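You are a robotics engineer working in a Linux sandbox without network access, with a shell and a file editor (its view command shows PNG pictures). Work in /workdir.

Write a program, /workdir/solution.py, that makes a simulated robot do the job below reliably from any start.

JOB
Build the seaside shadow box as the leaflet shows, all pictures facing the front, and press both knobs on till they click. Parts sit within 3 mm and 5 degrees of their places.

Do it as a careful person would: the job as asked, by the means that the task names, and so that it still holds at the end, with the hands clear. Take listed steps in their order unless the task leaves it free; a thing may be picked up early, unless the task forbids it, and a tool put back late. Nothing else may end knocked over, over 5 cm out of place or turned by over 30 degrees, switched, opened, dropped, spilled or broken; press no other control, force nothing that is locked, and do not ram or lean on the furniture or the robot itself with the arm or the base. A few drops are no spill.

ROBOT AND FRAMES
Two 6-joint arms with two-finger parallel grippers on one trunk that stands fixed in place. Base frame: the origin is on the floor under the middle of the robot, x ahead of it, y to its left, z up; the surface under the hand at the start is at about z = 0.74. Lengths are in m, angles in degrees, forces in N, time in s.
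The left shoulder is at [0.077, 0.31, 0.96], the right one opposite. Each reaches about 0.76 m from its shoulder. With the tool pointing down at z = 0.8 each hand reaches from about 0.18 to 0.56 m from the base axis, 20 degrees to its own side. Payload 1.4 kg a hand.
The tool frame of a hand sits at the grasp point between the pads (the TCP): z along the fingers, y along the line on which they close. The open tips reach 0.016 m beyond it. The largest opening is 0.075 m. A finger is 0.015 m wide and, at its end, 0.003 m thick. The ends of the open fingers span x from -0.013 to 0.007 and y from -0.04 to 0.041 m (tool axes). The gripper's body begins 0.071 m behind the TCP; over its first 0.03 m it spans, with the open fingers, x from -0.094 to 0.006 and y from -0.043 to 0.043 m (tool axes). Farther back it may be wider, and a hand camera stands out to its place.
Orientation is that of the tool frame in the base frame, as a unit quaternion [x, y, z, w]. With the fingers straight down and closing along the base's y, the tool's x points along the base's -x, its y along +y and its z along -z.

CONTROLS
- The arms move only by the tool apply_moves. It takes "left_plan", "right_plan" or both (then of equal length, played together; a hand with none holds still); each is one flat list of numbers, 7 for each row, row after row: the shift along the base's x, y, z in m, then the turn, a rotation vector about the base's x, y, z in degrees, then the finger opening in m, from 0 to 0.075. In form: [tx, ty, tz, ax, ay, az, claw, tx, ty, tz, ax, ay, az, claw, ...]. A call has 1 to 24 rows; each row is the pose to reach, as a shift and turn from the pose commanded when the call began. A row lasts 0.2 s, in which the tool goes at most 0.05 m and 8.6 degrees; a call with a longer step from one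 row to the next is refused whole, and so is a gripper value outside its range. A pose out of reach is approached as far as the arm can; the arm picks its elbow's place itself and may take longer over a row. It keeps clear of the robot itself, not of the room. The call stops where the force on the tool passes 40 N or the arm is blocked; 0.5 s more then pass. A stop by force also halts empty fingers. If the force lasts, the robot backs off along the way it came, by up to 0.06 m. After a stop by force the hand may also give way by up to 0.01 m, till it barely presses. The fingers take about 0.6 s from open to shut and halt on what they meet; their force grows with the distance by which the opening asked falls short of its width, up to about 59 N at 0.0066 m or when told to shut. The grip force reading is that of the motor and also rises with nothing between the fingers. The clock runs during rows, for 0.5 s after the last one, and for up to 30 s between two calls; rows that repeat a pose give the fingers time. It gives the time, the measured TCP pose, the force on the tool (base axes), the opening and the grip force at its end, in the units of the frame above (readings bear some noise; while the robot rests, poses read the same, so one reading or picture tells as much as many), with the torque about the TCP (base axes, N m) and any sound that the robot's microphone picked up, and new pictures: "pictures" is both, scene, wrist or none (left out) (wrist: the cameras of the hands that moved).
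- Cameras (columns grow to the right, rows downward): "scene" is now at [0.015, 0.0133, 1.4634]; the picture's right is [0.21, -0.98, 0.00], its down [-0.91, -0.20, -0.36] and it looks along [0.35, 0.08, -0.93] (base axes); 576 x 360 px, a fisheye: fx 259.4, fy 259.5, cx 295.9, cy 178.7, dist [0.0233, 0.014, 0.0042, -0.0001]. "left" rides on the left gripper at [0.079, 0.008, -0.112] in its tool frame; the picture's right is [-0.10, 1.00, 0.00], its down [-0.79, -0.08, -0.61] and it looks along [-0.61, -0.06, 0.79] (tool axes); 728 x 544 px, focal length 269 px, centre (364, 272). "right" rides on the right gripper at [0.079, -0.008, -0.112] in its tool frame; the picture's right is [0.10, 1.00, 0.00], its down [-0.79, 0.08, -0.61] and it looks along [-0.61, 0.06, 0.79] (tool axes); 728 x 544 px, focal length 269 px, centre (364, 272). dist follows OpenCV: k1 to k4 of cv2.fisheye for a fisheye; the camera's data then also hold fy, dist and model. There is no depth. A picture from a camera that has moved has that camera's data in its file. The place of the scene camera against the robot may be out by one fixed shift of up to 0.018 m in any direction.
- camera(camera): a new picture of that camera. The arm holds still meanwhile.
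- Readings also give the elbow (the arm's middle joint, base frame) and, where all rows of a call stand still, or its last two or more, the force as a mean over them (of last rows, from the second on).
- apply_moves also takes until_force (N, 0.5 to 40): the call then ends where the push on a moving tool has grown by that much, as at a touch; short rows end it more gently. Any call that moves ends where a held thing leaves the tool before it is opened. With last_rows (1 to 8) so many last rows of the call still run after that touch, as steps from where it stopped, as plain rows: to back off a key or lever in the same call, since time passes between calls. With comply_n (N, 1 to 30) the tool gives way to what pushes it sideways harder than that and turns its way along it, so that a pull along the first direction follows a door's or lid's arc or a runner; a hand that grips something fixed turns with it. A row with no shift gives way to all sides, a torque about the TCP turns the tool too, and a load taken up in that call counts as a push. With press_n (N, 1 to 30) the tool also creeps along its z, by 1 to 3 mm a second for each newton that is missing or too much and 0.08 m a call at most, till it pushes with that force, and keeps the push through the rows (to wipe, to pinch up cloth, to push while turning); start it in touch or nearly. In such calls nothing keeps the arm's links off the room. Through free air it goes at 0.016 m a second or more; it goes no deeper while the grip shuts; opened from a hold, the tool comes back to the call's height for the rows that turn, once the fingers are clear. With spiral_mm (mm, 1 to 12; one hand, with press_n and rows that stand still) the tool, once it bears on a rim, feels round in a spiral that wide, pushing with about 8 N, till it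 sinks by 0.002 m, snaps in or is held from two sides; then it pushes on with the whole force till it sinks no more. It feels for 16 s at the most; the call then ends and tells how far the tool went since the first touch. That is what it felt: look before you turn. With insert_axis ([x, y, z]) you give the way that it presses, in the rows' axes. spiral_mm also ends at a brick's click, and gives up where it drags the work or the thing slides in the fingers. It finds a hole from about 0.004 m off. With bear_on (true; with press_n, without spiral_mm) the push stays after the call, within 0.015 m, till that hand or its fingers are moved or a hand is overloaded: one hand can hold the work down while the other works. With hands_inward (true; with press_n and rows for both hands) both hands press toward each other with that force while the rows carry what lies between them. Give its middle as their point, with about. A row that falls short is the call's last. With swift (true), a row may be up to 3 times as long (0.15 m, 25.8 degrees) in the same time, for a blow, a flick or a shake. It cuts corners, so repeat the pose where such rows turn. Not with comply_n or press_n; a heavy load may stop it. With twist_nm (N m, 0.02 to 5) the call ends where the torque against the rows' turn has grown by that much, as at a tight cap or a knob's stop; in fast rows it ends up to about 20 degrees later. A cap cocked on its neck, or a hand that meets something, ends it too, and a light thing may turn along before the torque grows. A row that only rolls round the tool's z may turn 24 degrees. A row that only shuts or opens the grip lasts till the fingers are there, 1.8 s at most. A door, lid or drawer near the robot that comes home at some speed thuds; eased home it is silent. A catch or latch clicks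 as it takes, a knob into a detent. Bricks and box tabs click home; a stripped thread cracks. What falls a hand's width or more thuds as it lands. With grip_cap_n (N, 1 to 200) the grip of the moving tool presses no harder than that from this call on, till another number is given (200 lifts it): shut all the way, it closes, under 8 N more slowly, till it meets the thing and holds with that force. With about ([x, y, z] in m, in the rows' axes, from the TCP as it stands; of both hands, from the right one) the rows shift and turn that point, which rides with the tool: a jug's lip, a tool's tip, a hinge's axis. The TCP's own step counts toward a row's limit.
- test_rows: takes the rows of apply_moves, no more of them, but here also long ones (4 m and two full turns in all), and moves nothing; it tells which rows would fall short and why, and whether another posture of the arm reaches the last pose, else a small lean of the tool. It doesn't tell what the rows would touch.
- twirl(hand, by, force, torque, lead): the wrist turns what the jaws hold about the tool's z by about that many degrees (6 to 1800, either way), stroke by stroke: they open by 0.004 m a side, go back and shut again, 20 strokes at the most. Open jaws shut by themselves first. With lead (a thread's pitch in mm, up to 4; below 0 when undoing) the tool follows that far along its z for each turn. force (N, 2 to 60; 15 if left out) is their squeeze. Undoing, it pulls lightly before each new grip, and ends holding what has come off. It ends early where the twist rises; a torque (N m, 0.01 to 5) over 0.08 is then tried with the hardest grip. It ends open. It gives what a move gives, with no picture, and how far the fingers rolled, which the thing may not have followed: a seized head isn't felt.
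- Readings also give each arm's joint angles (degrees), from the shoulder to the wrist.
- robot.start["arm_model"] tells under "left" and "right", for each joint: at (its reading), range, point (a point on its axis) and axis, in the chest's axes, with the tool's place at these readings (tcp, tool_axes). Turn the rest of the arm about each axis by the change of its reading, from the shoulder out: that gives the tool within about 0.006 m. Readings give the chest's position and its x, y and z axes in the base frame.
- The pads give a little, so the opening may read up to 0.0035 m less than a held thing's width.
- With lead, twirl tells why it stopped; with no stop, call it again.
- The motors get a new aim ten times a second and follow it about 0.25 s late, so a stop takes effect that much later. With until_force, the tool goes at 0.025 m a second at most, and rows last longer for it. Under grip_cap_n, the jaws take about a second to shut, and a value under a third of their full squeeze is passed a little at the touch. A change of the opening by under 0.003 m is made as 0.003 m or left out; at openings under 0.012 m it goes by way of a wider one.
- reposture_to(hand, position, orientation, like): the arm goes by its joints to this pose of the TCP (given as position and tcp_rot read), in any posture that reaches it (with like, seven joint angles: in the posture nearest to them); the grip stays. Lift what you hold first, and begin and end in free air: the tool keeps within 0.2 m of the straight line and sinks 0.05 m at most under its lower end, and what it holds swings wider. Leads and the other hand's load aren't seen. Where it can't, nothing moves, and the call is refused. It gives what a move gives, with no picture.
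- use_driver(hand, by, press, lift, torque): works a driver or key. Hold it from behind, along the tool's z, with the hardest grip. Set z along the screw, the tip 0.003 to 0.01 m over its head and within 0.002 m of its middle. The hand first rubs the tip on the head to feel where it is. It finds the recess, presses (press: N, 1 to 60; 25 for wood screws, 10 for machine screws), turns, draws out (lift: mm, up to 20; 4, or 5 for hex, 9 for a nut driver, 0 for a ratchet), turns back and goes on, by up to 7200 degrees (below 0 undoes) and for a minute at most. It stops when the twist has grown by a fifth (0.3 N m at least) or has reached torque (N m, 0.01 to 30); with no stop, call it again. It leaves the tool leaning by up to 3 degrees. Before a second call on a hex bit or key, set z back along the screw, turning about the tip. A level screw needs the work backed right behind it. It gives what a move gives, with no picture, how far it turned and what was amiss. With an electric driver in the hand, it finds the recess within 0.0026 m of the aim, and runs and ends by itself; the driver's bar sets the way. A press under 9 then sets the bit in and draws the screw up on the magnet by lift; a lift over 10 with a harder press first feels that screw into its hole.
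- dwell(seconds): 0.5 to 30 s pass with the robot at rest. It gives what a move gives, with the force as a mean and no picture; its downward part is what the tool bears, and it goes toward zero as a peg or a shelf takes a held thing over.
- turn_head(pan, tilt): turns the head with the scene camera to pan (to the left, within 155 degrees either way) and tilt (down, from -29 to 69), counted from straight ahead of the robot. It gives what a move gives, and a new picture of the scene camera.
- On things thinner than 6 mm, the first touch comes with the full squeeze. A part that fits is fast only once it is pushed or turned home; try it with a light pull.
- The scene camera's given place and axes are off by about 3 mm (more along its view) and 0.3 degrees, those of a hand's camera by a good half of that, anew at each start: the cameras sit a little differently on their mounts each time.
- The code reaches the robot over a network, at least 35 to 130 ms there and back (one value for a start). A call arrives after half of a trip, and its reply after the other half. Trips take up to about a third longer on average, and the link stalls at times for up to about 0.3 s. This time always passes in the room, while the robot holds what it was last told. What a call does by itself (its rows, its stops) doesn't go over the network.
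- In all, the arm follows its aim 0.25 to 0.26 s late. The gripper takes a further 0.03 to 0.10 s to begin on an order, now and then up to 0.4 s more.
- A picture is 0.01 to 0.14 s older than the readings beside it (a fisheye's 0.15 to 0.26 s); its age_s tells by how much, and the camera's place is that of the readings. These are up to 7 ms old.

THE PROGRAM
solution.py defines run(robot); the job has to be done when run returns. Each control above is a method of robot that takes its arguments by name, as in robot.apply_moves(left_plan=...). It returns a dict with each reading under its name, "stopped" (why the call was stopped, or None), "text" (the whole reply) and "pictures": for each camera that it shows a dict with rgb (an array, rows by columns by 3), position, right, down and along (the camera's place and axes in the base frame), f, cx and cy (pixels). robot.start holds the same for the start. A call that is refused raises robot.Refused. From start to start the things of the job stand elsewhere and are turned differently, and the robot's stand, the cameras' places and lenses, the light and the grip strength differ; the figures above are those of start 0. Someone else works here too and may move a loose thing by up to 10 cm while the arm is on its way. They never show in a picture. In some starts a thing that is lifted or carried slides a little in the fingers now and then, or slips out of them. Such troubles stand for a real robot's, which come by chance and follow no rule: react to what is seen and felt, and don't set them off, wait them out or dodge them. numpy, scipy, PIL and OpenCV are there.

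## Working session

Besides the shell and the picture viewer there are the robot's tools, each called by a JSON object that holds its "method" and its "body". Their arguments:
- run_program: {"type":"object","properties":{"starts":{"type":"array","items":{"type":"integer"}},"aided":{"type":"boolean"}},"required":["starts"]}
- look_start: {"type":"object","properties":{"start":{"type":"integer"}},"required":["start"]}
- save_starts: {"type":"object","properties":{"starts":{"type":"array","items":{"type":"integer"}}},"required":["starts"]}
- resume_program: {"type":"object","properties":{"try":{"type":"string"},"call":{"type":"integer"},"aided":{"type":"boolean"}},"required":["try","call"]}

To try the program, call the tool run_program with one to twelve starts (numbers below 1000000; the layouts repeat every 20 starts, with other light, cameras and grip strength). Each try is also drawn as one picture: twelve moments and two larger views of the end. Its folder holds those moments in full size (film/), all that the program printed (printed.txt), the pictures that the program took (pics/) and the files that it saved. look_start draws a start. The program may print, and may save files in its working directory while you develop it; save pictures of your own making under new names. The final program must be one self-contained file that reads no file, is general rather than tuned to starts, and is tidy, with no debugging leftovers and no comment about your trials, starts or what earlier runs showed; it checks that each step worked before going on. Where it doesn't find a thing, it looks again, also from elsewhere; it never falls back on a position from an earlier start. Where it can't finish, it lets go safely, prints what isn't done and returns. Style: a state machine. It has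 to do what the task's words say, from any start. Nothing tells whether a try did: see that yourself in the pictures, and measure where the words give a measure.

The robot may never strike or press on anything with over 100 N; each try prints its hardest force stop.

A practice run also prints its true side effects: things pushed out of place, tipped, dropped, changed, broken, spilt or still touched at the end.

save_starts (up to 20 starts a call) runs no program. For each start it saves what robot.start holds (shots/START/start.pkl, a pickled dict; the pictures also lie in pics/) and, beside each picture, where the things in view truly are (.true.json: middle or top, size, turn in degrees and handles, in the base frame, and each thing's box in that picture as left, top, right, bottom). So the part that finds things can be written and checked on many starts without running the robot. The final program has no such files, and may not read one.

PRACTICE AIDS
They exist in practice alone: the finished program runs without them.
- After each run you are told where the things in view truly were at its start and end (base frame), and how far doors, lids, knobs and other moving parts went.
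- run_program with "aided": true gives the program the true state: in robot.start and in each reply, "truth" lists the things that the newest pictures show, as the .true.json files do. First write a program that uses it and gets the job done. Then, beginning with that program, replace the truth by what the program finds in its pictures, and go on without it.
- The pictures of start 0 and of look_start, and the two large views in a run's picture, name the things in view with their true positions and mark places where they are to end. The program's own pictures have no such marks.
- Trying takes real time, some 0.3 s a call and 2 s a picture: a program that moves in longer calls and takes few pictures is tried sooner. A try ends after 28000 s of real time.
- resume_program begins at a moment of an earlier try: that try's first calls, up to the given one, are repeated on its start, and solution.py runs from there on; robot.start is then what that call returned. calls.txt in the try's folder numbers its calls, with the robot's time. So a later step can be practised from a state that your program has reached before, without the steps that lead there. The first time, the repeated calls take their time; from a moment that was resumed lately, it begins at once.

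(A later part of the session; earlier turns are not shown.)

```bash
cd /workdir && cat src/75_crew.py
```

```text
# ---------------------------------------------------------------------------
# Both arms together: looking at things, getting to them, taking hold of them
# ---------------------------------------------------------------------------
class Crew:
    """The arms, the cameras, and what is believed of the things on the table."""

    def __init__(self, robot):
        self.robot, self.belief = robot, Belief()
        self.arms = {side: Arm(robot, self.belief, side) for side in ("left", "right")}
        self.head = self.belief.add(Thing("head camera", None, None, np.eye(4)), sigmas(10, 0.3))
        self.kit = Kit(self.belief)
        self.plan = Planner(self.kit, self.arms)

    def other(self, arm):
        return self.plan.other(arm)

    def load(self, arm):
        return next((part for part in self.kit.parts if part.parent is arm.tool), None)

    def held(self):
        """The part that is in either hand, if any."""
        return next(filter(None, map(self.load, self.arms.values())), None)

    def free_first(self, arms):
        return sorted(arms, key=lambda arm: self.load(arm) is not None)

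    def screens(self):
        return [item for arm in self.arms.values() for item in arm.items() + arm.links()] + [TRUNK]

    def snap(self, arm):
        """A new view from a hand's camera, taken at rest and together with the readings of both arms."""
        reply = arm.send([], pictures="wrist")
        self.other(arm).note(reply)
        return View(self.belief, hand_picture(reply["pictures"][arm.side]), arm.camera, self.screens)

    def overview(self, pan, tilt):
        """A new view from the scene camera."""
        picture, place = overhead_picture(self.robot.turn_head(pan=pan, tilt=tilt)["pictures"]["scene"])
        self.belief.put(self.head, None, place, sigmas(10, 0.3))
        return View(self.belief, picture, self.head)

    def views(self):
        """Views of the whole table: from the head at several gazes, then from each free hand."""
        for gaze in ((0, 58), (15, 62), (-15, 62), (0, 48)):
            yield self.overview(*gaze)
        for arm in self.arms.values():
            for y in (0.3, 0.05):
                if not self.load(arm) and self.visit(arm, self.plan.overlooks(arm, (0.4, y * arm.outward, TABLE_Z))):
                    yield self.snap(arm)
            self.park(arm)

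    def study(self, view, anchor, without=None):
        """Fits the belief to the things that stand on the table, the anchor first. Gives each one's Match.

        While their board's place is in doubt the striped panels are left out, as they also fit one stripe off.
        """
        things, unused = self.kit.things(), [without, self.kit.leaflet, self.kit.pane, self.held()]
        if anchor is self.kit.boards["left"] and view.doubt(anchor) > 3.5:
            unused += self.kit.striped
        aside = [thing for thing in things if thing in unused]
        return view.study([anchor] + [thing for thing in things if thing not in (anchor, *aside)], aside)

    def locate(self, view, anchor, without=None):
        """Studies a hand camera's view. Gives a merit: 0 if the anchor is not in it, over 1 if all matches well.

        If things match poorly, the hand may be farther off than was thought, or the anchor may have been moved.
        """
        before = self.belief.state()
        best = 0, before
        for attempt in range(3):
            self.belief.restore(before)
            if attempt == 1:
                self.belief.loosen(view.camera.parent, sigmas(5, 1.5))
            if attempt == 2 and not self.kit.seek(view, anchor, anchor.pose()[:3, 3], 0.12):
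                break
            matches = self.study(view, anchor, without)
            match = witnessed(matches, anchor)
            merit = match.seen * (match.share + overall(matches) - 0.1 * attempt)
            best = max(best, (merit, self.belief.state()), key=by_first)
            if match.clear and overall(matches) >= 0.5:
                break
        self.belief.restore(best[1])
        return best[0]

    def look(self, arm, anchor, without=None):
        """A studied view from a hand's camera, and whether the anchor is in it.

        A picture that surprises may show the arm or a thing still on its way, so it is taken again.
        """
        before, expected = self.belief.state(), inverse(arm.pose()) @ anchor.pose()
        view = self.snap(arm)
        merit = self.locate(view, anchor, without)
        if merit < 0.95 or not within(inverse(arm.pose()) @ anchor.pose(), expected, 0.01, 3):
            self.belief.restore(before)
            view = self.snap(arm)
            merit = self.locate(view, anchor, without)
        return view, merit > 0

    def spot(self, view, part):
        """Fits one part to a view, and gives its Match. A loose part is searched for if it has been moved."""
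        others = [thing for thing in self.kit.things() if thing is not part]
        if part.parent is None and part.upright:
            return self.spot_fallen(view, part, others)
        if part.parent is None:
            self.belief.loosen(part, flat(1.5, 0.1 if part in self.kit.knobs else 1))
            match = view.study([part], others, axis=np.array([0, 0, 1.0]))[part]
            if not match.clear and self.kit.seek(view, part, part.pose()[:3, 3], 0.12):
                match = view.study([part], others)[part]
            return match
        own = view.camera is self.arms[part.side].camera
        if part is self.kit.pane and own:
            return Match()
        if part is self.held() and part.upright:
            return view.study([part], others, 0)[part] if own else self.spot_held(view, part, others)
        match = view.study([part], others, None, (part.parent if part is self.held() else part).pose()[:3, 1])[part]
        if match.count and not match.clear and part in self.kit.cutouts and part.parent is self.kit.box:
            return self.fit_lean(view, part) or match
        return match

    def spot_fallen(self, view, plate, others):
        """Fits a fallen plate to a view. If it matches poorly, it may lie farther off than was thought."""
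        before = self.belief.state()
        best = -1, None, before
        for doubt, toll in ((0.3, 0), (5, 0.15)):
            if best[0] < 0.55:
                self.belief.restore(before)
                self.belief.loosen(plate, sigmas(doubt, doubt), shift(*plate.middle))
                match = view.study([plate], others)[plate]
                best = max(best, (match.share - toll, match, self.belief.state()), key=by_first)
        self.belief.restore(best[2])
        return best[1]

    def spot_held(self, view, plate, others):
        """Fits a plate in the other hand to a view. If it matches poorly, it may have slid down between the pads.

        A view in which little of the plate shows is not used, as stray edges would fit it as well.
        """
        before, axis = self.belief.state(), plate.parent.pose()[:3, 1]
        best = 0, Match(), before
        for slide in (None, 0, 4 * MM, 8 * MM, 12 * MM):
            self.belief.restore(before)
            plate.local = plate.local @ shift(z=-(slide or 0))
            match = view.study([plate], others, None if slide is None else 0, axis)[plate]
            if match.count < (60 if slide else 35):
                break
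            flush = abs(plate.local[1, 1]) > np.cos(np.radians(3.5))
            if match.seen and flush and (match.clear or not slide):
                best = max(best, (match.share - 0.1 * bool(slide), match, self.belief.state()), key=by_first)
            if best[0] > 0.72:
                break
        self.belief.restore(best[2])
        return best[1]

    def fit_lean(self, view, cutout):
        """Fits a cutout that may stand upright in its socket, lean on a wall of it, or be wedged in it.

        Gives its Match if that is a clear one.
        """
        others = [thing for thing in self.kit.things() if thing is not cutout]
        before = self.belief.state()
        best = 0, None, before
        for angles in ((0, 2.5, -2.5, 5, -5), (8, -8, 11, -11, 14, -14)):
            for angle in angles * (best[0] == 0):
                self.belief.restore(before)
                self.belief.put(cutout, self.kit.box, cutout.seat @ turn("x", angle), IN_SLOT)
                self.belief.loosen(cutout, sigmas((0, 0.1, 0.2), 0) * max(abs(angle) - 5, 0))
                match = view.study([cutout], others, 0)[cutout]
                merit = match.share * match.clear - 0.03 * (angle != 0)
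                best = max(best, (merit, match, self.belief.state()), key=by_first)
        self.belief.restore(best[2])
        return best[1]

    def sight(self, arm, thing):
        """Looks at a thing, or at what it stands in, and makes sure that it is there."""
        base = thing.parent or thing
        if base in self.kit.parts:
            view, _ = self.look(arm, self.kit.nearest(base.pose()[:3, 3]), base)
            match = self.spot(view, base)
            found = match.seen or (base.upright and (match.share > 0.25 or not match.missing))
        else:
            view, found = self.look(arm, base)
        if not found:
            raise Trouble(f"the {thing.name} is not in sight")
        return view

    def find_fingers(self, arm, view):
        """Fits the camera's place on the hand to the outline of the open fingers."""
        arm.tool.mesh = arm.fingers()
        close_up = View(self.belief, view.picture, arm.camera, lambda: arm.items()[2:])
        return close_up.study([arm.tool], self.kit.things(), doubt=3)[arm.tool].seen

    def face_off(self, giver, taker):
        """Each hand's camera looks at the other's fingers and at the plate between them."""
        for arm in (giver, taker):
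            other, picture = self.other(arm), self.snap(arm).picture
            other.tool.mesh = other.fingers()
            view = View(self.belief, picture, arm.camera, lambda: arm.items() + other.items()[2:])
            shown = [other.tool, self.held()]
            view.study(shown, [thing for thing in self.kit.things() if thing not in shown])

    def reach(self, arm, goal, opening=None):
        """Takes a hand to a pose if there is a way that is clear of the room and of the other arm. Tells whether."""
        part, other = self.load(arm), self.other(arm)
        if within(arm.pose(), goal, 0.001, 0.3) and opening in (None, arm.opening):
            return True
        probes = with_load(part, part.local) if part else hand_probes(max(arm.opening, opening or 0))
        company = other.balls(other.joints.angles)
        room = min(0.04, apart(arm.balls(arm.joints.angles), company) - 0.005)
        target, spare = arm.solve(goal)
        if spare > -1 and apart(arm.balls(target), company) > room:
            for path in itertools.islice(arm.routes(goal, self.plan.obstacles(arm, [part]), probes), 12):
                if all(apart(arm.balls(angles), company) > room for angles in path):
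                    arm.drive(path, opening=opening, rest=2)
                    return True
        return False

    def visit(self, arm, goals):
        """Takes a hand to the first of some poses that it can reach. Tells whether there was one."""
        return any(self.reach(arm, goal) for goal in itertools.islice(goals, 6))

    def parked(self, arm):
        return gap(arm.pose(), arm.berth)[0] < 0.04

    def park(self, *arms):
        """Draws arms back beside their shoulders. An arm that bars the way is drawn back too."""
        for arm in self.free_first(arms) + self.free_first(self.arms.values()) * 2:
            if not self.parked(arm) and not all(map(self.parked, arms)):
                self.reach(arm, arm.berth)
        if not all(map(self.parked, arms)):
            raise Trouble("there is no clear way back for the hands")

    def travel(self, arm, goal, opening=None):
        """Takes a hand to a pose; the other arm is parked if it is in the way."""
        if not self.reach(arm, goal, opening):
            self.park(self.other(arm))
            if not self.reach(arm, goal, opening):
                raise Trouble(f"there is no clear way for the {arm.side} hand")

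    def creep(self, arm, step, enough):
        """Moves a hand straight up or down, as far as it reaches, till the clearance round it is enough."""
        part, height = self.load(arm), 0
        probes = with_load(part, part.local) if part else hand_probes(arm.opening)
        obstacles = self.plan.obstacles(arm, [part])
        while abs(height) < 0.3 and not enough(obstacles.clearance(shift(z=height) @ arm.pose(), probes)):
            if arm.solve(shift(z=height + step) @ arm.pose())[1] < 1:
                break
            height += step
        if height:
            arm.rise(height, pace=0.005)

    def back_off(self, arm):
        if not self.parked(arm):
            self.creep(arm, 0.01, lambda clearance: clearance > 0.02)

    def let_go(self, arm):
        if arm.opening == 0:
            arm.jaws(arm.width + 0.012)
        if self.load(arm):
            self.load(arm).clasp = None
            self.belief.attach(self.load(arm), None)

    def take_hold(self, arm, thing, grip, way, thickness, opening, slack=0.0):
        """Closes the hand on a thing at a grip in its frame. Gives False if that has to be planned anew.

        way leads from there to where the hand sets out. slack is how much thicker the thing may seem, being askew.
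        """
        aimed, back, inch = thing.pose() @ grip, shift(*way), np.divide(way, np.linalg.norm(way)) * MM
        self.travel(arm, back @ aimed, opening)
        self.sight(arm, thing)
        above, play = back @ thing.pose() @ grip, opening - thickness - slack
        if not within(thing.pose() @ grip, aimed, 0.012, 8) or arm.solve(above)[1] < 2:
            return False
        aimed = thing.pose() @ grip
        arm.settle(above, PINCH, sigmas((3, play / MM / 9, 6), 1.5), 4)
        if abs(arm.error(above, PINCH)[0][1]) > play / 4:
            return False
        arm.glide([shift(*2 * inch) @ aimed], pace=0.006)
        if arm.error(aimed, PINCH)[0][2] < -0.011:
            arm.glide([back @ arm.pose()])
            raise Trouble(f"the fingers have come down on something by the {thing.name}")
        self.sight(arm, thing)
        if not within(thing.pose() @ grip, aimed, 0.006, 6):
            arm.glide([back @ arm.pose()])
            return False
        for short in (0, 2.5):
            arm.settle(shift(*short * inch) @ thing.pose() @ grip, PINCH, sigmas((1.5, 0.7, 1.5), (1.0, 1.5, 0.7)), 6)
            arm.jaws(0.0)
            if arm.holds(thickness, slack):
                return True
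            closed = arm.width
            arm.jaws(opening)
            self.sight(arm, thing)
            if closed < thickness or not within(thing.pose() @ grip, aimed, 0.006, 6):
                break
        raise Trouble(f"the fingers closed to {closed / MM:.1f} mm on the {thing.name}")

    def take_in(self, arm, part, grip):
        """From now on the part rides on a hand, whose fingers have centred it as they closed."""
        part.side = arm.side
        self.belief.attach(part, arm.tool)
        self.loosen_in_hand(part, (0.3, 3, 0.3), (3, 0.5, 3))
        centred = sigmas(0.5, 3) if part.clasp else sigmas(0.15, (2, 0, 3) if part in self.kit.knobs else (1, 0, 0.2))
        self.belief.steer(part, inverse(grip), inverse(part.local) @ shift(*PINCH), slice(1, 6, 2), centred)

    def loosen_in_hand(self, part, mm, degrees):
        """The held part may have slid in the fingers by so much, along and about the tool's axes."""
        self.belief.loosen(part, sigmas(mm, degrees), inverse(part.local) @ shift(*PINCH))

    def post_watcher(self, fitting):
        """Brings the free hand's camera to where it sees the face of the held plate. Tells whether it does."""
        watcher = self.other(fitting.arm)
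        posts = iter(self.plan.lookouts(watcher, fitting.arm, fitting.part, fitting.aim(0)))
        for _ in range(3):
            if self.visit(watcher, posts):
                view, found = self.look(watcher, fitting.base)
                if found and self.spot(view, fitting.part).seen:
                    return True
        return False

    def check(self, fitting, eyes):
        """Looks at a part and its base with the cameras of some arms. Gives the part's Match in each picture."""
        matches = []
        for arm in eyes:
            view, found = self.look(arm, fitting.base, fitting.part)
            if found:
                matches.append(self.spot(view, fitting.part))
        if not matches:
            raise Trouble(f"the {fitting.base.name} is not in sight")
        return matches
```

```bash
cd /workdir && cat src/80_job.py
```

```text
# ---------------------------------------------------------------------------
# The job, as a state machine: each state does one step and returns the next
# ---------------------------------------------------------------------------
class Job(Crew):
    """Builds the parts in, one after the other."""
    PECKS = ((0, 0), (0, 0), (0, 1.2), (0, -1.2), (2, 0), (-2, 0))
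    MOST_STATES, MOST_TROUBLES, MOST_PINCHES = 60, 5, 5

    def __init__(self, robot):
        super().__init__(robot)
        self.todo, self.borrowed, self.eyes, self.pinched, self.gone = list(self.kit.parts), {}, [], [], []
        self.states = self.troubles = self.misses = self.clicks = self.shifts = 0
        self.part = self.grip = self.lift = self.fitting = self.mover = self.goal = None
        self.stand, self.shaken = np.eye(4), False

    def run(self):
        state = self.survey
        while state is not None:
            self.states += 1
            try:
                state = state()
            except (Trouble, self.robot.Refused) as trouble:
                print(f"Trouble: {trouble}.")
                self.troubles += 1
                state = self.recover if self.troubles <= self.MOST_TROUBLES + 2 else self.give_up

    def spent(self):
        """Whether the present part has taken too many steps, or has given too much trouble."""
        return self.states > self.MOST_STATES or self.troubles > self.MOST_TROUBLES

    def clicked(self):
        """Whether a click has been heard since the present part was picked up."""
        return self.fitting.arm.clicks > self.clicks

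    def leaning(self, most=1.8 * MM):
        """The finished cutouts that lean in their sockets, so that their tops are off by more than a distance."""
        return [part for part in self.kit.cutouts if part not in self.todo and part.sway() > most]

    def pinches(self):
        """The ways in which a hand can get at a leaning cutout, each as cost, grip, lift, cutout and side."""
        return [(*option, part, side) for part in self.leaning() if self.pinched.count(part) < self.MOST_PINCHES
                for side in self.arms for option in self.plan.pick_options(part, grips=part.crowns, side=side)
                if np.isfinite(option[0])]

    def survey(self):
        """Finds everything with the scene camera; what stays hidden is sought with the hands' cameras."""
        kit = self.kit
        self.park(*self.arms.values())
        known = [thing for thing in kit.things() if thing.parent is None and thing is not kit.leaflet]
        for view in self.views():
            if known:
                for thing in known:
                    self.belief.loosen(thing, flat(2, 0.1 if thing in kit.knobs else 1))
                matches = self.study(view, known[0])
                kit.unknown += [thing for thing in known if not witnessed(matches, thing).seen]
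                known = []
            kit.seek_unknown(view)
            if all(thing in kit.parts and thing.upright for thing in kit.unknown):
                return self.choose if self.plan.homes else self.calibrate
        raise Trouble("not in sight: " + ", ".join(thing.name for thing in kit.unknown))

    def calibrate(self):
        """Each hand looks at its board and at the box, which tells how its joints are off."""
        boards = self.kit.boards
        for arm in reversed(self.arms.values()):
            self.park(self.other(arm))
            for thing in (boards[arm.side], self.kit.box):
                if self.visit(arm, self.plan.overlooks(arm, thing.pose()[:3, 3])):
                    self.find_fingers(arm, self.sight(arm, thing))
        self.plan.homes = {board: board.pose() for board in boards.values()}
        return self.choose

    def choose(self):
        """Decides what has to be done before the next part can be built in."""
        if self.held():
            part = self.held()
            if part.clasp:
                return self.give_up if self.spent() else self.hand_over
            fits = np.isfinite(self.plan.seat_option(part, part.local, BRUSH)[0])
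            slid = not within(inverse(part.local), self.grip, 0.012, 8)
            if self.spent() or self.misses > 1 or (slid and not fits):
                return self.put_back
            return self.carry if fits else self.make_way
        if self.spent():
            return self.give_up
        if not self.todo:
            return self.tidy
        if self.todo[0].upright and self.todo[0].parent is None:
            return self.rummage if self.kit.unknown else self.retrieve
        if self.pinches():
            return self.straighten
        if self.shifts < 5 and not within(self.kit.box.pose(), self.stand, 0.015, 8):
            return self.arrange
        if self.shaken and self.todo[0] in (self.kit.parts[len(self.kit.cutouts)], self.kit.lid):
            return self.review
        return self.prepare

    def arrange(self):
        """Sends the box to where all the remaining parts can be built in, unless it stands well enough."""
        box = self.kit.box
        inertia = 3 + 2 * self.shifts + len(self.kit.with_riders(box))
        self.stand, self.mover, self.goal = box.pose(), box, self.plan.box_goal(self.todo, inertia)
        if self.goal is None:
            return self.choose
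        self.shifts += 1
        return self.drag

    def prepare(self):
        """Chooses the grip for the next part. Its board is drawn nearer first if it is hard to reach."""
        part = self.part = self.todo[0]
        if np.isinf(self.plan.pick_costs(part, 6.5).min()):
            self.mover, self.goal = part.board, self.plan.board_goal(part.board, self.todo)
            if self.goal is not None:
                return self.drag
            if np.isinf(self.plan.pick_costs(part).min()):
                raise Trouble(f"the {part.name} cannot be reached")
        choice = self.plan.grip_for(part)
        if choice is None:
            return self.make_way
        self.grip, self.lift = choice
        return self.pick

    def make_way(self):
        """Sends the box to another place, since the next part cannot be built in where it stands."""
        self.mover, self.goal = self.kit.box, self.plan.box_goal(self.todo)
        if self.goal is not None:
            return self.drag
        if self.held():
            return self.put_back
        raise Trouble(f"there is no place for the box at which the {self.todo[0].name} goes in")

    def drag(self):
        """Slides the box or a board over the table toward its goal."""
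        thing, belief = self.mover, self.belief
        passengers = [part for part in self.kit.loose() if self.kit.lies_on(thing, part.pose()[:3, 3])]
        if thing is self.kit.box:
            self.shaken, self.stand = True, np.eye(4)
        else:
            self.borrowed.setdefault(thing, thing.pose())
        with belief.riding(passengers, thing):
            haul = self.plan.haul(thing, self.plan.track(thing, self.goal))
            if haul is None:
                raise Trouble(f"the {thing.name} cannot be gripped")
            arm, grip, thickness, count = haul
            self.park(self.other(arm))
            if not self.take_hold(arm, thing, grip, (0, 0, 0.035), thickness, thickness + PICK_GAP):
                return self.choose
            track, held = self.plan.track(thing, self.goal)[:count], inverse(thing.pose()) @ arm.pose()
            try:
                arm.tow(track, held, thing.mesh.footprint())
            finally:
                belief.put(thing, None, levelled(arm.pose() @ inverse(held)), flat(6, 4))
        arm.jaws(thickness + PICK_GAP)
        arm.rise(0.035)
        self.sight(arm, thing)
        return self.choose

    def pick(self):
        """Takes a part and lifts it clear, also of the deck. One that already stands in its seat is only set right."""
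        part, kit = self.part, self.kit
        arm, base = self.arms[part.side], part.parent
        opening = self.plan.opening(part, part.pose() @ self.grip, self.lift)
        if not self.take_hold(arm, part, self.grip, (0, 0, self.lift), part.thickness, opening):
            return self.choose
        forward = max(DECK_EDGE + 0.02 - apply(part.pose(), part.skin[:, :3])[:, 0].min(), 0) * (base is None)
        if base is None:
            part.holder = inverse(part.board.pose()) @ shift(x=forward) @ part.pose()
        if base is kit.box:
            seat = min((part.seat @ turned for turned in part.turns), key=lambda T: gap(T, part.local)[1])
            self.fitting, self.eyes = Fitting(arm, part, base, seat, part.entry, self.lift), [arm]
        self.todo, self.misses = [part] + [other for other in self.todo if other is not part], 0
        self.take_in(arm, part, self.grip)
        if base is kit.box:
            return self.insert
        self.clicks = arm.clicks
        arm.glide([shift(x, 0, part.depth + z) @ arm.pose() for x, z in ((0, 0.012), (forward, 0.018))], pace=0.004)
        self.belief.loosen(part.board, flat(1, 0.5))
        self.check_grip(arm, part)
        return self.choose

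    def rummage(self):
        """Looks for a dropped plate from one side after another, until two pictures agree on how it lies."""
        plate, ring = self.todo[0], RING[:, :3, 3]
        hunt = Hunt(self.kit, plate)
        dislikes = -10 * np.abs(ring @ turn("z", heading(plate.pose()))[:3, 1])
        for arm in [self.arms[plate.side]] * 4 + [self.other(self.arms[plate.side])] * 2:
            self.park(self.other(arm))
            if self.visit(arm, self.plan.overlooks(arm, hunt.place, 0.3, 0.85, dislikes)):
                dislikes = dislikes + 4 * np.exp(-((hunt.place + ring - arm.camera.pose()[:3, 3]) ** 2).sum(1) / 0.02)
                place = hunt.take(self.look(arm, self.kit.nearest(hunt.place))[0])
                if place is not None:
                    self.kit.file_plate(plate, place)
                    return self.choose
        raise Trouble(f"the dropped {plate.name} is not in sight")

    def retrieve(self):
        """Takes up a fallen plate, in a makeshift hold if it cannot be had in the usual one."""
        plate = self.todo[0]
        choice = self.plan.salvage(plate)
        if choice is None:
            raise Trouble(f"the fallen {plate.name} cannot be gripped")
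        arm, hold, opening = choice
        way = -RUN_UP * (plate.pose() @ hold.onset)[:3, 2]
        if self.take_hold(arm, plate, hold.onset, way, hold.clasp or plate.thickness, opening, hold.slack):
            plate.clasp, self.grip, self.lift, self.misses = hold.clasp, hold.grip, plate.lift(hold.grip), 0
            plate.local = plate.local @ hold.onset @ inverse(hold.grip)
            self.take_in(arm, plate, hold.grip)
            arm.rise(RUN_UP + hold.droop * plate.height, pace=0.004)
            self.check_grip(arm, plate)
        return self.choose

    def hand_over(self):
        """Passes a plate from its makeshift hold to the other hand, which takes it in the usual way."""
        plate = self.held()
        giver, taker = self.arms[plate.side], self.other(self.arms[plate.side])
        self.park(taker)
        self.loosen_in_hand(plate, 1, 3)
        self.spot(self.snap(giver), plate)
        meeting = self.plan.meeting(plate, giver, plate.local, plate.clasp)
        if meeting is None:
            raise Trouble(f"the {plate.name} cannot be passed over")
        tool, self.grip = meeting
        self.travel(giver, tool)
        self.check_grip(giver, plate)
        self.travel(taker, plate.pose() @ self.grip @ shift(z=-2 * RUN_UP), plate.thickness + WIDE_GAP)
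        for back in (RUN_UP, 0):
            taker.glide([plate.pose() @ self.grip @ shift(z=-back)], pace=0.006)
            self.face_off(giver, taker)
            taker.settle(plate.pose() @ self.grip @ shift(z=-back), PINCH, sigmas(1, 1), 5)
        taker.jaws(0.0)
        leaver = giver if taker.holds(plate.thickness) else taker
        opening = (plate.clasp if leaver is giver else plate.thickness) + WIDE_GAP / 2
        if leaver is giver:
            plate.clasp, self.lift = None, plate.lift(self.grip)
            self.take_in(taker, plate, self.grip)
        leaver.jaws(opening)
        leaver.glide([leaver.pose() @ shift(z=-RUN_UP)], pace=0.006)
        self.check_grip(self.other(leaver), plate)
        return self.choose

    def check_grip(self, arm, part):
        if not arm.holds(part.girth()):
            raise Trouble(f"the {part.name} has slipped out of the fingers")

    def carry(self):
        """Brings the part above its seat."""
        part = self.held()
        arm = self.arms[part.side]
        _, seat, hover = self.plan.seat_option(part, part.local, BRUSH)
        fitting = self.fitting = Fitting(arm, part, self.kit.box, seat, part.entry, hover)
        heights = np.arange(hover, (PIN_TOP + 14) * MM - seat[2, 3], 0.005)
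        fitting.hover = max([z for z in heights if arm.solve(fitting.aim(z))[1] > 6], default=hover)
        if self.hover_over(fitting) and np.isfinite(self.plan.seat_option(part, part.local, BRUSH)[0]):
            return self.insert
        return self.choose

    def put_back(self):
        """Brings the part above the place from which it was taken."""
        part = self.held()
        self.fitting = Fitting(self.arms[part.side], part, part.board, part.holder, part.depth, part.depth + 0.03)
        return self.insert if self.hover_over(self.fitting) or self.hover_over(self.fitting) else self.give_up

    def hover_over(self, fitting):
        """Takes the part to where its way down starts and sees how it is held. Tells whether that place still holds."""
        arm, part = fitting.arm, fitting.part
        aimed = fitting.aim(fitting.hover)
        self.travel(arm, shift(z=0.004) @ aimed)
        self.check_grip(arm, part)
        self.sight(arm, fitting.base)
        if not within(fitting.aim(fitting.hover), aimed, 0.015, 6):
            return False
        aside = 0.3 if part in self.kit.knobs else 1.5
        self.loosen_in_hand(part, (aside, 0.05, aside), (0.3, 4, 0.1))
        self.belief.loosen(part, sigmas((0, 0, 4), 0))
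        self.eyes = [self.other(arm), arm]
        if not (part.upright and self.post_watcher(fitting)):
            self.eyes = [arm]
            self.park(self.other(arm))
            if self.check(fitting, self.eyes)[0].missing and not part.upright:
                self.loosen_in_hand(part, (aside, 0.05, aside), (0.3, 14, 0.1))
                if self.check(fitting, self.eyes)[0].missing and fitting.base is self.kit.box:
                    self.misses += 1
                    raise Trouble(f"the {part.name} is not seen in the fingers")
        return within(fitting.aim(fitting.hover), aimed, 0.015, 6)

    def insert(self):
        """Lines the part up just above its socket, grooves or pins, and lowers it home."""
        fitting = self.fitting
        arm, part = fitting.arm, fitting.part
        for offset in self.PECKS:
            if not fitting.engaged():
                fitting.approach()
                for _ in range(3):
                    arm.settle(fitting.aim(fitting.entry + 5 * MM), fitting.foot(), sigmas((2, 2, 2.5), 1.5), 3)
                    error = fitting.errors()
                    self.check_grip(arm, part)
                    self.check(fitting, self.eyes)
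                    if np.abs(fitting.errors() - error).max() < 3 * MM:
                        break
                fitting.enter(offset)
            fitting.lower(offset)
            self.check_grip(arm, part)
            laid_down = fitting.base is not self.kit.box and not part.upright
            if (fitting.guided() or laid_down) and fitting.height() < 0.02:
                return self.release
            self.belief.loosen(fitting.base, flat(1, 0.5))
            self.loosen_in_hand(part, (0.5, 0.1, 0.5), (0.7, 1.5, 0.2))
            self.check(fitting, self.eyes)
            if fitting.seated():
                return self.press if part in self.kit.knobs and fitting.base is self.kit.box else self.release
        if fitting.engaged():
            return self.release
        self.misses += 1
        raise Trouble(f"the {part.name} does not go in")

    def press(self):
        """Presses the held knob on. Without a click it is let go only if it is well down on its pin."""
        fitting = self.fitting
        self.bear_down(fitting.arm.pose(), fitting.foot())
        if not self.clicked() and fitting.height() > 2.5 * MM:
            fitting.approach()
            self.misses += 1
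            raise Trouble(f"the {fitting.part.name} has not gone onto its pin")
        return self.release

    def poke(self):
        """Presses a knob that has not clicked yet with the closed fingertips."""
        arm, knob = self.fitting.arm, self.fitting.part
        hand = pose(matrix=arm.pose()[:3, :3]) @ shift(*-PINCH)

        def above(height):
            return shift(*apply(knob.pose(), (0, 0, knob.height + height))) @ hand

        arm.jaws(0.0)
        for height in (7 * MM, 3 * MM):
            self.check(self.fitting, [arm])
            arm.settle(above(height), PINCH, sigmas(1, 1.5), 4)
        self.bear_down(above(0), PINCH)
        arm.rise(0.02, pace=0.006)
        arm.jaws(knob.thickness + PICK_GAP)
        if not self.clicked():
            raise Trouble(f"the {knob.name} does not click")
        return self.inspect

    def bear_down(self, goal, point):
        """Presses harder and harder until there is a click."""
        arm = self.fitting.arm
        for newtons in (3, 8, 13, 18, 22, 26):
            if not self.clicked():
                arm.push(goal, point, newtons)
        arm.push(goal, point, 1)
        arm.relax()

    def release(self):
        """Lets go of the part and draws back. A cutout is first stood upright, with the strain taken off it."""
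        fitting = self.fitting
        arm, part, height = fitting.arm, fitting.part, max(fitting.height(), 0)
        lift = max(self.lift, fitting.hover if fitting.entry < 0.02 else 0)
        if part in self.kit.cutouts:
            fitting.square()
            arm.relax()
            self.check(fitting, [arm])
            if not fitting.engaged():
                raise Trouble(f"the {part.name} is not in its slot")
            fitting.square()
        opening, upright = self.plan.opening(part, arm.pose(), lift), inverse(fitting.base.pose()) @ fitting.aim(height)
        top_heavy = part in self.kit.cutouts and part.height > 0.05
        for _ in range(self.MOST_PINCHES):
            if top_heavy:
                fitting.cage(upright)
            arm.jaws(opening)
            self.belief.put(part, fitting.base, shift(z=height / 2) @ fitting.seat,
                            sigmas((0.5, 0.5, 1.5 + height / MM / 2), (1.5, 1, 0.7)))
            self.belief.loosen(fitting.base, flat(1, 0.5))
            if not (top_heavy and self.check(fitting, [arm])[0].seen and part.sway() > 1.8 * MM):
                break
        self.shaken = True
        arm.rise(lift, pace=0.006)
        return self.inspect

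    def inspect(self):
        """Checks that the part sits in its place."""
        fitting, kit = self.fitting, self.kit
        part = fitting.part
        if part in kit.knobs and self.clicked():
            return self.tick_off(fitting.seat)
        matches = self.check(fitting, self.eyes)
        if any(match.missing for match in matches) and not any(match.clear for match in matches):
            self.belief.loosen(part, sigmas((1, 1, 10), (2, 3, 1)))
            if not any(match.seen for match in self.check(fitting, self.eyes)):
                if part in kit.knobs:
                    self.belief.attach(part, None)
                    kit.unknown.append(part)
                raise Trouble(f"the {part.name} is not seen in its place")
        if fitting.base is not kit.box:
            if not part.upright:
                self.belief.attach(part, None)
            return self.choose
        if part in kit.knobs and fitting.engaged():
            return self.poke
        lean = np.degrees(rotation_vector(inverse(fitting.seat) @ part.local)[0]) if part in kit.cutouts else 0
        standing = fitting.seat @ turn("x", np.clip(lean, -5, 5))
        if not within(part.local, standing, 2.5 * MM, 4):
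            raise Trouble(f"the {part.name} does not sit right")
        return self.tick_off(standing)

    def tick_off(self, place):
        """The present part is done; it has this pose in the box."""
        self.belief.put(self.fitting.part, self.kit.box, place, IN_SLOT)
        self.todo.remove(self.fitting.part)
        self.states = self.troubles = 0
        return self.choose

    def review(self):
        """Looks down into the box to see which cutouts lean or are gone. The box's place is then weighed anew."""
        arm, box = self.arms[self.todo[0].side], self.kit.box
        self.shaken, self.stand = False, np.eye(4)
        self.park(self.other(arm))
        if self.visit(arm, self.plan.overlooks(arm, box.pose()[:3, 3], 0.24, 1.0)):
            view = self.sight(arm, box)
            self.gone = [cutout for cutout in self.kit.cutouts if self.fit_lean(view, cutout) is None]
        return self.choose

    def straighten(self):
        """Chooses a hand and a grip with which to stand a leaning cutout upright again."""
        _, self.grip, self.lift, self.part, self.part.side = min(self.pinches(), key=by_first)
        self.pinched.append(self.part)
        return self.pick

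    def tidy(self):
        """Pushes back a board that was pulled far from its place, and draws the hands away."""
        for board, home in self.borrowed.items():
            if gap(board.pose(), home)[0] > 0.035:
                self.mover, self.goal = board, home
                return self.drag
        self.park(*self.arms.values())
        flaws = [f"Not done: the {part.name} still leans in its socket." for part in self.leaning(4 * MM)]
        flaws += [f"Not done: the {part.name} was not seen in its socket any more." for part in self.gone]
        print("\n".join(flaws) or "The shadow box is built, and both knobs have clicked.")

    def recover(self):
        """Gets the hands clear after a step went wrong, so that the table can be looked over anew."""
        for arm in self.arms.values():
            part = self.load(arm)
            arm.jaws(arm.opening)
            if part and arm.holds(part.girth()):
                if self.fitting and self.fitting.part is part and self.fitting.engaged():
                    return self.give_up if self.spent() else self.insert
            else:
                self.let_go(arm)
                self.kit.unknown += [part] if part else []
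            self.back_off(arm)
        self.kit.unknown += [part for part in self.kit.loose() if part.upright]
        return self.choose if self.spent() else self.survey

    def give_up(self):
        """Sets down what is held, draws the hands away, and tells what is not done."""
        for arm in self.free_first(self.arms.values()) * 2:
            with contextlib.suppress(Trouble, self.robot.Refused):
                if self.load(arm):
                    self.creep(arm, -0.005, lambda clearance: clearance < 4 * MM)
                self.let_go(arm)
                self.back_off(arm)
                self.park(arm)
        print("Not done: " + (", ".join(part.name for part in self.todo) or "pushing the board back") + ".")


def run(robot):
    Job(robot).run()
```

```bash
cd /workdir && cat src/60_arm.py src/72_fitting.py
```

```text
# ---------------------------------------------------------------------------
# Moving an arm
# ---------------------------------------------------------------------------
class Trouble(Exception):
    """A step did not work out."""


class Obstacles:
    """The bounding boxes of some (mesh, pose) items."""
    FAR = 0.04

    def __init__(self, items):
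        solids = [(inverse(T @ middle), half) for mesh, T in items for middle, half in mesh.solids]
        self.frames = np.array([frame for frame, _ in solids]).reshape(-1, 4, 4)
        self.halves = np.array([half for _, half in solids]).reshape(-1, 3)

    def distances(self, points, chosen=slice(None)):
        frames = self.frames[chosen]
        local = points @ frames[:, :3, :3].transpose(0, 2, 1) + frames[:, None, :3, 3]
        beyond = np.abs(local) - self.halves[chosen, None]
        return np.linalg.norm(np.maximum(beyond, 0), axis=2) + np.minimum(beyond.max(2), 0)

    def clearance(self, T, probes):
        """The least gap, up to FAR, between the boxes and balls (x, y, z, radius) given in the frame T."""
        points = apply(T, probes[:, :3])
        low, high = points.min(0), points.max(0)
        frames = self.frames
        middles = -(frames[:, None, :3, 3] @ frames[:, :3, :3])[:, 0]
        extents = (self.halves[:, None] @ np.abs(frames[:, :3, :3]))[:, 0] + self.FAR + probes[:, 3].max()
        near = ((middles + extents > low) & (middles - extents < high)).all(1)
        return min((self.distances(points, near) - probes[:, 3]).min(initial=self.FAR), self.FAR)


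class Arm:
    """One arm. All poses that it is given are true ones, as the belief has them."""
    OFFSETS = np.radians([0.5, 0.6, 0.6, 3, 2.5, 3.5])
    SLACK = sigmas(1.2, 0.35)
    FRICTION = np.array([0.13, 0.5, 0.2, 0.15, 0.24, 0.18])
    SCATTER, LEAST_STEP = np.radians([0.1, 0.14, 0.18, 0.16, 0.12, 0.13]), 0.06
    STIFFNESS, WIDEST = np.radians([80, 80, 80, 11, 10, 10]), 0.075

    def __init__(self, robot, belief, side):
        self.robot, self.belief, self.side, self.chain = robot, belief, side, Chain(robot.start, side)
        self.outward = 1 if side == "left" else -1
        self.berth = shift(0.186, 0.48 * self.outward, 0.99) @ turn("z", 55 * self.outward) @ DOWN
        self.shoulder = belief.add(Thing("shoulder", None, None, np.eye(4)), sigmas(25, 0.05))
        self.joints = belief.add(Joints(self.chain, self.shoulder), self.OFFSETS)
        self.tool = belief.add(Thing("hand", None, self.joints, np.eye(4)), self.SLACK)
        # Whatever the joints' offsets, the position reads about right on the table ahead of the shoulder.
        self.joints.read(shift(0.38, 0.31 * self.outward, 0.8) @ DOWN)
        belief.tell(belief.slopes(self.joints)[:3], np.zeros(3), np.full(3, 2.5 * MM))
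        self.clicks = 0
        self.note(robot.start)
        shot = robot.start["pictures"][side]
        self.lens, mount = hand_picture(shot).lens, inverse(self.joints.reading) @ camera_pose(shot)
        self.camera = belief.add(Thing("camera", None, self.tool, mount), sigmas(1.5, 0.2))
        self.command, self.opening = self.joints.reading, self.width
        self.friction, self.sag = self.FRICTION, np.zeros(6)

    def pose(self):
        return self.tool.pose()

    def items(self):
        return hand_items(self.pose(), self.width)

    def fingers(self):
        return Mesh().add(FINGER, shift(y=self.width / 2)).add(FINGER, MIRROR @ shift(y=self.width / 2))

    def links(self):
        """The forearm and the wrist, as rough bars."""
        places = apply(self.shoulder.local, self.joints.places)
        return [(Mesh().block((-42, 42), (-42, 42), (-30, np.linalg.norm(b - a) / MM + 30), CHARCOAL), pointing(a, b))
                for a, b in zip(places[1:5], places[2:6])]

    def balls(self, angles):
        """Balls (x, y, z, radius) that outline the arm from the elbow on, at these joint readings."""
        places = apply(self.shoulder.local, self.chain.forward(angles + self.joints.offsets)[1])
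        spine, hand = np.vstack([np.linspace(places[2], places[3], 7), places[4:]]), hand_probes(self.opening)
        hand = np.vstack([hand[hand[:, 3] == 0][::5], hand[hand[:, 3] > 0]])
        return np.vstack([np.c_[spine, np.full(len(spine), 0.05)],
                          np.c_[apply(self.place(angles), hand[:, :3]), hand[:, 3]]])

    def holds(self, thickness, slack=0.0):
        return self.opening == 0 and thickness - 3.6 * MM < self.width < thickness + slack + 1.5 * MM

    def note(self, reply):
        """Takes in the readings of a reply. What was known of the arm's give fades as it moves."""
        side = self.side
        reading = pose(reply[side + "_position"], Rotation.from_quat(reply[side + "_tcp_rot"]).as_matrix())
        distance, angle = gap(reading, self.joints.reading)
        travel = distance / 0.25 + angle / 60
        share = np.exp(-travel)
        self.tool.local = nudge(share * step_of(self.tool.local))
        self.belief.fade(self.tool, share, self.SLACK)
        self.belief.loosen(self.joints, self.OFFSETS * 0.03 * np.sqrt(travel))
        self.joints.read(reading)
        self.width = reply[side + "_width"]
        self.clicks += any(sound in reply["text"] for sound in ("snap", "click"))

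    def solve(self, poses):
        """Joint readings at which the tool truly has these poses, and the degrees to spare."""
        return self.chain.solve(inverse(self.shoulder.local) @ poses @ inverse(self.tool.local), self.joints.offsets)

    def place(self, angles):
        """The tool's true pose at these joint readings."""
        return self.shoulder.local @ self.chain.forward(angles + self.joints.offsets)[0] @ self.tool.local

    def send(self, commands, opening=None, rest=1, pace=0.03, **options):
        """Plays commanded poses, with rows put between them as needed, and holds the last one. Gives the reply."""
        self.opening = min(self.opening if opening is None else opening, self.WIDEST)
        rows = []
        for a, b in zip([self.command, *commands], commands):
            count = max(1, int(np.ceil(max(np.divide(gap(a, b), (pace, 6))))))
            rows += [blend(a, b, (k + 1) / count) for k in range(count)]
        rows += [rows[-1] if rows else self.command] * rest
        for first in range(0, len(rows), 22):
            chunk, origin = rows[first:first + 22], self.command
            plan = [[*(T[:3, 3] - origin[:3, 3]), *np.degrees(arc_between(origin, T)), self.opening] for T in chunk]
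            reply = self.robot.apply_moves(**{self.side + "_plan": np.ravel(plan).tolist()}, **options)
            self.note(reply)
            self.command = chunk[-1]
            if reply["stopped"] or "out of reach" in reply["text"]:
                self.note(self.robot.dwell(seconds=1.0))
                self.command = self.aim(self.joints.angles)
                raise Trouble(f"the {self.side} arm was stopped: {reply['stopped'] or 'out of reach'}")
        return reply

    def eased(self, path):
        """A path of joint readings with more put between them where the elbow, nearly straight, has to go slowly."""
        rows = []
        for a, b in zip([self.joints.angles, *path], path):
            rate = np.interp(min(a[2], b[2]), (30, 55), (2, 6))
            rows += list(np.linspace(a, b, 2 + int(abs(b[2] - a[2]) / rate))[1:])
        return rows

    def drive(self, path, free=True, lead=0.0, **options):
        """Goes through joint readings, commanding each joint ahead by a lead and by what its friction holds back.

        A joint that is to stay is commanded to the middle of its friction band. In free air, the
        error that remains tells how wide the bands are and where they lie.
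        """
        reached, ways, commands = self.joints.angles, np.zeros(6), []
        for angles in self.eased(path):
            moving = np.abs(angles - reached) > self.LEAST_STEP
            ways = np.where(moving, np.sign(angles - reached), ways)
            reached = np.where(moving, angles, reached)
            commands.append(self.aim(reached + lead + ways * self.friction))
        self.send(commands, **options)
        if free:
            short = np.clip(reached - self.joints.angles, -1, 1)
            self.sag = np.clip(self.sag + 0.3 * short * ((ways != 0) | (np.abs(short) > 0.3)), -2.5, 2.5)
            self.friction = np.clip(self.friction + 0.1 * np.clip(short, -0.4, 0.4) * ways,
                                    0.5 * self.FRICTION, 2 * self.FRICTION)

    def aim(self, angles):
        """The pose to command for these joint angles, given how the joints sag."""
        return self.chain.forward(np.clip(angles + self.sag, *(self.chain.limits + (0.5, -0.5)).T))[0]

    def lead(self, points, forces):
        """The degrees by which the soft joints are deflected when the hand exerts forces at points (base frame)."""
        here = self.pose()
        force, torque = np.sum(forces, 0), np.cross(np.subtract(points, here[:3, 3]), forces).sum(0)
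        return self.joints.slopes.T @ np.r_[force @ here[:3, :3], torque @ here[:3, :3]] / self.STIFFNESS

    def glide(self, poses, pace=0.01, **options):
        """Goes straight from pose to pose."""
        path = []
        for a, b in zip([self.pose(), *poses], poses):
            count = max(1, int(np.ceil(max(np.divide(gap(a, b), (pace, 4))))))
            path += [blend(a, b, (k + 1) / count) for k in range(count)]
        self.drive(self.solve(path)[0], **options)

    def rise(self, height, **options):
        self.glide([shift(z=height) @ self.pose()], **options)

    def error(self, goal, point):
        """The step that would bring a point of the tool to the goal, and that point's step for a radian of each joint.

        Both are given in these axes: level along the fingers' faces, across them, and upward along them.
        """
        here, along = self.pose(), np.cross(goal[:3, 1], (0, 0, 1))
        along /= np.linalg.norm(along)
        axes = np.array([along, goal[:3, 1], np.cross(along, goal[:3, 1])])
        step = np.r_[axes @ (apply(goal, point) - apply(here, point)), axes @ arc_between(here, goal)]
        return step, adjoint(inverse(pose(apply(here, point), axes.T)) @ self.joints.pose()) @ self.joints.slopes

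    def step_to(self, goal, point, tolerance, **options):
        """One small move toward the goal. As each joint that moves adds some scatter, only the useful ones do."""
        step, slopes = self.error(goal, point)
        step, slopes, best = step / tolerance, slopes / tolerance[:, None], (np.inf, None)
        for used in list(itertools.product((0, 1), repeat=6))[1:]:
            change = np.linalg.lstsq(slopes * used, step, rcond=None)[0]
            change *= np.degrees(np.abs(change)) > self.LEAST_STEP
            scatter = (slopes * self.SCATTER * (change != 0)) ** 2
            cost = ((step - slopes @ change) ** 2).sum() + 0.5 * scatter.sum() + 1e3 * (not change.any())
            best = min(best, (cost, np.degrees(change)), key=by_first)
        self.drive([self.joints.angles + best[1]], **options)

    def settle(self, goal, point, tolerance, tries=8, **options):
        """Corrects the arm until a point of the tool is within a tolerance of where it would be at the goal."""
        for _ in range(tries):
            if (np.abs(self.error(goal, point)[0]) < tolerance).all():
                return
            self.step_to(goal, point, tolerance, **options)

    def push(self, goal, point, newtons, sway=0.0):
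        """Presses a point of the tool straight down, by deflecting the joints from where they would be at a goal.

        With sway, a level force meanwhile winds outward to that many newtons, which works a caught part loose.
        """
        turns = np.linspace(0, 2, 15)[:15 * (sway > 0)]
        winding = sway * (0.4 + 0.3 * turns) * np.exp(2j * np.pi * turns)
        angles, commands = self.solve(goal)[0], []
        for level in (0, 0, *winding, 0):
            lead = self.lead([apply(self.pose(), point)], [(level.real, level.imag, -newtons)])
            commands.append(self.aim(angles + lead + np.clip(lead, -self.friction, self.friction)))
        self.send(commands, rest=2, pace=0.015 if sway else 0.008)

    def tow(self, track, held, sole):
        """Slides a gripped thing along a track. The joints lead by what the friction under its sole takes."""
        newtons = 3.5
        for first in range(0, len(track) - 1, 4):
            leg = track[first:first + 5]
            feet, ways = apply(leg[0], sole), apply(leg[-1], sole) - apply(leg[0], sole)
            unit = self.lead(feet, ways / (np.linalg.norm(ways, axis=1)[:, None] + 0.3 * MM) / len(sole))
            goals = [shift(z=-2 * MM) @ T @ held for T in leg[1:]]
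            self.glide(goals, pace=0.004, free=False, lead=newtons * unit)
            short, torques = self.solve(goals[-1])[0] - self.joints.angles, unit * self.STIFFNESS
            newtons = np.clip(newtons + 0.6 * short @ torques / (unit @ torques + 0.05), 1, 8)
        self.relax()

    def relax(self):
        """Stops pushing: the joints are commanded to where they are."""
        self.drive([self.joints.angles], free=False, pace=0.008)

    def jaws(self, opening):
        self.send([], opening, rest=4)

    def exits(self, end, obstacles, probes, room):
        """Clear ways up and in from a pose, each as its cost, its joint readings and the gap at its far end."""
        radius = self.chain.radius(end)
        inward = self.chain.to_wrist(end) * (-1, -1, 0) / radius
        needed, found = min(obstacles.clearance(end, probes) - 1.5 * MM, room), []
        for lift, pull, power in itertools.product((0, 0.03, 0.06, 0.1, 0.15), (0, 0.04, 0.09), (2, 0.7)):
            if (power < 1 and not (lift and pull)) or pull > max(radius - 0.14, 0):
                continue
            shares = np.linspace(0, 1, 2 + int((lift + pull) / 0.015))
            steps = np.outer(shares ** power, inward * pull) + np.outer(shares, (0, 0, lift))
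            path, spare = self.solve([shift(*step) @ end for step in steps])
            path = np.clip(path, *(self.chain.limits + (1, -1)).T)
            gaps = [obstacles.clearance(self.place(angles), probes) for angles in path]
            if min(gaps) >= needed:
                stretch = np.maximum(np.minimum(spare[0], (14, 3)) - spare.min(), 0) @ (0.012, 0.06)
                cost = lift + 1.3 * pull + 10 * max(room - gaps[-1], 0) + stretch
                found.append((cost, list(path), gaps[-1] - 1.5 * MM))
        return found

    def routes(self, goal, obstacles, probes, room=0.022):
        """Clear ways to the goal, as joint readings, the shortest first. A way may rise and draw in at either end."""
        def crossing(a, b, gaps):
            ends = self.place(a), self.place(b)
            distance, angle = gap(*ends)
            path = np.linspace(a, b, 2 + int(max(distance / 0.02, angle / 5, np.abs(b - a).max() / 5)))
            for T in map(self.place, path):
                needed = min(room, *(near + 0.1 * gap(T, end)[0] for near, end in zip(gaps, ends)))
                if obstacles.clearance(T, probes) < needed:
                    return None
            return list(path)

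        pairs = itertools.product(*(self.exits(end, obstacles, probes, room) for end in (self.pose(), goal)))
        for (_, first, near), (_, last, far) in sorted(pairs, key=lambda pair: pair[0][0] + pair[1][0]):
            middle = crossing(first[-1], last[-1], (near, far))
            if middle:
                yield first[1:] + middle + last[::-1]


# ---------------------------------------------------------------------------
# Lowering a held part into a slot or onto pins
# ---------------------------------------------------------------------------
class Fitting:
    """A held part's way down to a seat on a base. It meets the base at the height entry and starts at hover."""
    # Presses, each as newtons down and newtons of sway, for a part that is caught at the mouth or farther in.
    AT_MOUTH = ((2, 0.6), (2, 1.3), (3, 2.0), (4, 2.4))
    INSIDE = (None, (3, 0.0), (5, 1.0), (8, 1.5), (11, 1.5))
    MOUTH, GIVE = 4.5 * MM, 0.25 * MM

    def __init__(self, arm, part, base, seat, entry, hover):
        self.arm, self.part, self.base, self.seat, self.entry, self.hover = arm, part, base, seat, entry, hover

    def aim(self, height, offset=(0, 0)):
        """The tool's pose that holds the part that high above the seat, and so many mm beside it."""
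        return shift(z=height) @ self.base.pose() @ self.seat @ at(*offset) @ inverse(self.part.local)

    def foot(self):
        return self.part.local[:3, 3]

    def errors(self):
        """How far each corner of the part's sole is from its place."""
        return apply(inverse(self.base.pose() @ self.seat) @ self.part.pose(), self.part.sole) - self.part.sole

    def height(self):
        return self.errors()[:, 2].mean()

    def astray(self):
        return np.abs(self.errors()[:, :2]).max()

    def guided(self):
        """Whether a panel is so far down between the posts that it runs in their grooves."""
        return self.entry > 0.05 and self.height() < self.entry - 0.03

    def engaged(self):
        """Whether the part is well down in its slot or on its pins, and not beside them."""
        errors = self.errors()
        beside = self.astray() > 3.5 * MM or (self.part.upright and abs(errors[:, 1].mean()) > 2 * MM)
        return self.guided() or (errors[:, 2].max() < self.entry - self.MOUTH and not beside)

    def seated(self):
        return self.engaged() and self.height() < self.part.short

    def approach(self):
        """Brings the part to just above the mouth, from below or from above."""
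        arm, near = self.arm, self.entry + 6 * MM
        if self.height() < near:
            arm.rise(near - self.errors()[:, 2].min(), pace=0.005)
        else:
            arm.settle(self.aim(self.hover), self.foot(), sigmas((2, 2, 6), 1.5), 3)
            if np.abs(arm.error(self.aim(self.hover), self.foot())[0][:3]).max() > 0.012:
                raise Trouble(f"something is in the way of the {self.part.name}")
            arm.glide([self.aim(near)], pace=0.006)

    def enter(self, offset):
        """Lines the part up finely and sets it into the mouth."""
        self.arm.settle(self.aim(self.entry + 4 * MM, offset), self.foot(), self.part.tolerance, 6)
        self.arm.step_to(self.aim(self.entry - 3 * MM, offset), self.foot(), self.part.tolerance, free=False)

    def lower(self, offset):
        """Lowers the part step by step. Where it catches it is pressed, gently at first, and worked about."""
        lowest, stalls = self.height(), 0
        while lowest > 0.5 * MM and (self.guided() or self.astray() < 5 * MM):
            inside = lowest < self.entry - self.MOUTH
            presses = self.INSIDE[:2 if lowest < self.part.short + 0.5 * MM else None] if inside else self.AT_MOUTH
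            if stalls >= len(presses):
                break
            if presses[stalls]:
                self.arm.push(self.aim(lowest, (0, 0) if inside else offset), self.foot(), *presses[stalls])
                reached = self.height() + self.GIVE * presses[stalls][0]
            else:
                goal = self.aim(lowest - (0.015 if lowest > 0.018 else 0.006))
                self.arm.step_to(goal, self.foot(), self.part.tolerance * (1, 1, 0.4, 1, 1, 1), free=False)
                reached = self.height()
            lowest, stalls = (reached, 0) if reached < lowest - 1.5 * MM else (lowest, stalls + 1)
        self.arm.relax()

    def square(self):
        """Stands a seated plate upright in the play of its socket, by turning it about its foot."""
        beside = self.part.pose()[:3, 3] - (self.base.pose() @ self.seat)[:3, 3]
        self.arm.settle(shift(*beside) @ self.aim(0), self.foot(), sigmas(3, (0.5, 3, 3)), 3, free=False)

    def cage(self, upright):
        """Lets a standing plate come to rest between barely open fingers. upright is the tool's pose on the base."""
        self.arm.jaws(self.part.thickness + 2.5 * MM)
        self.arm.settle(self.base.pose() @ upright, PINCH, sigmas((3, 0.5, 3), 1.5), 3)
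        self.arm.jaws(self.arm.opening)
```

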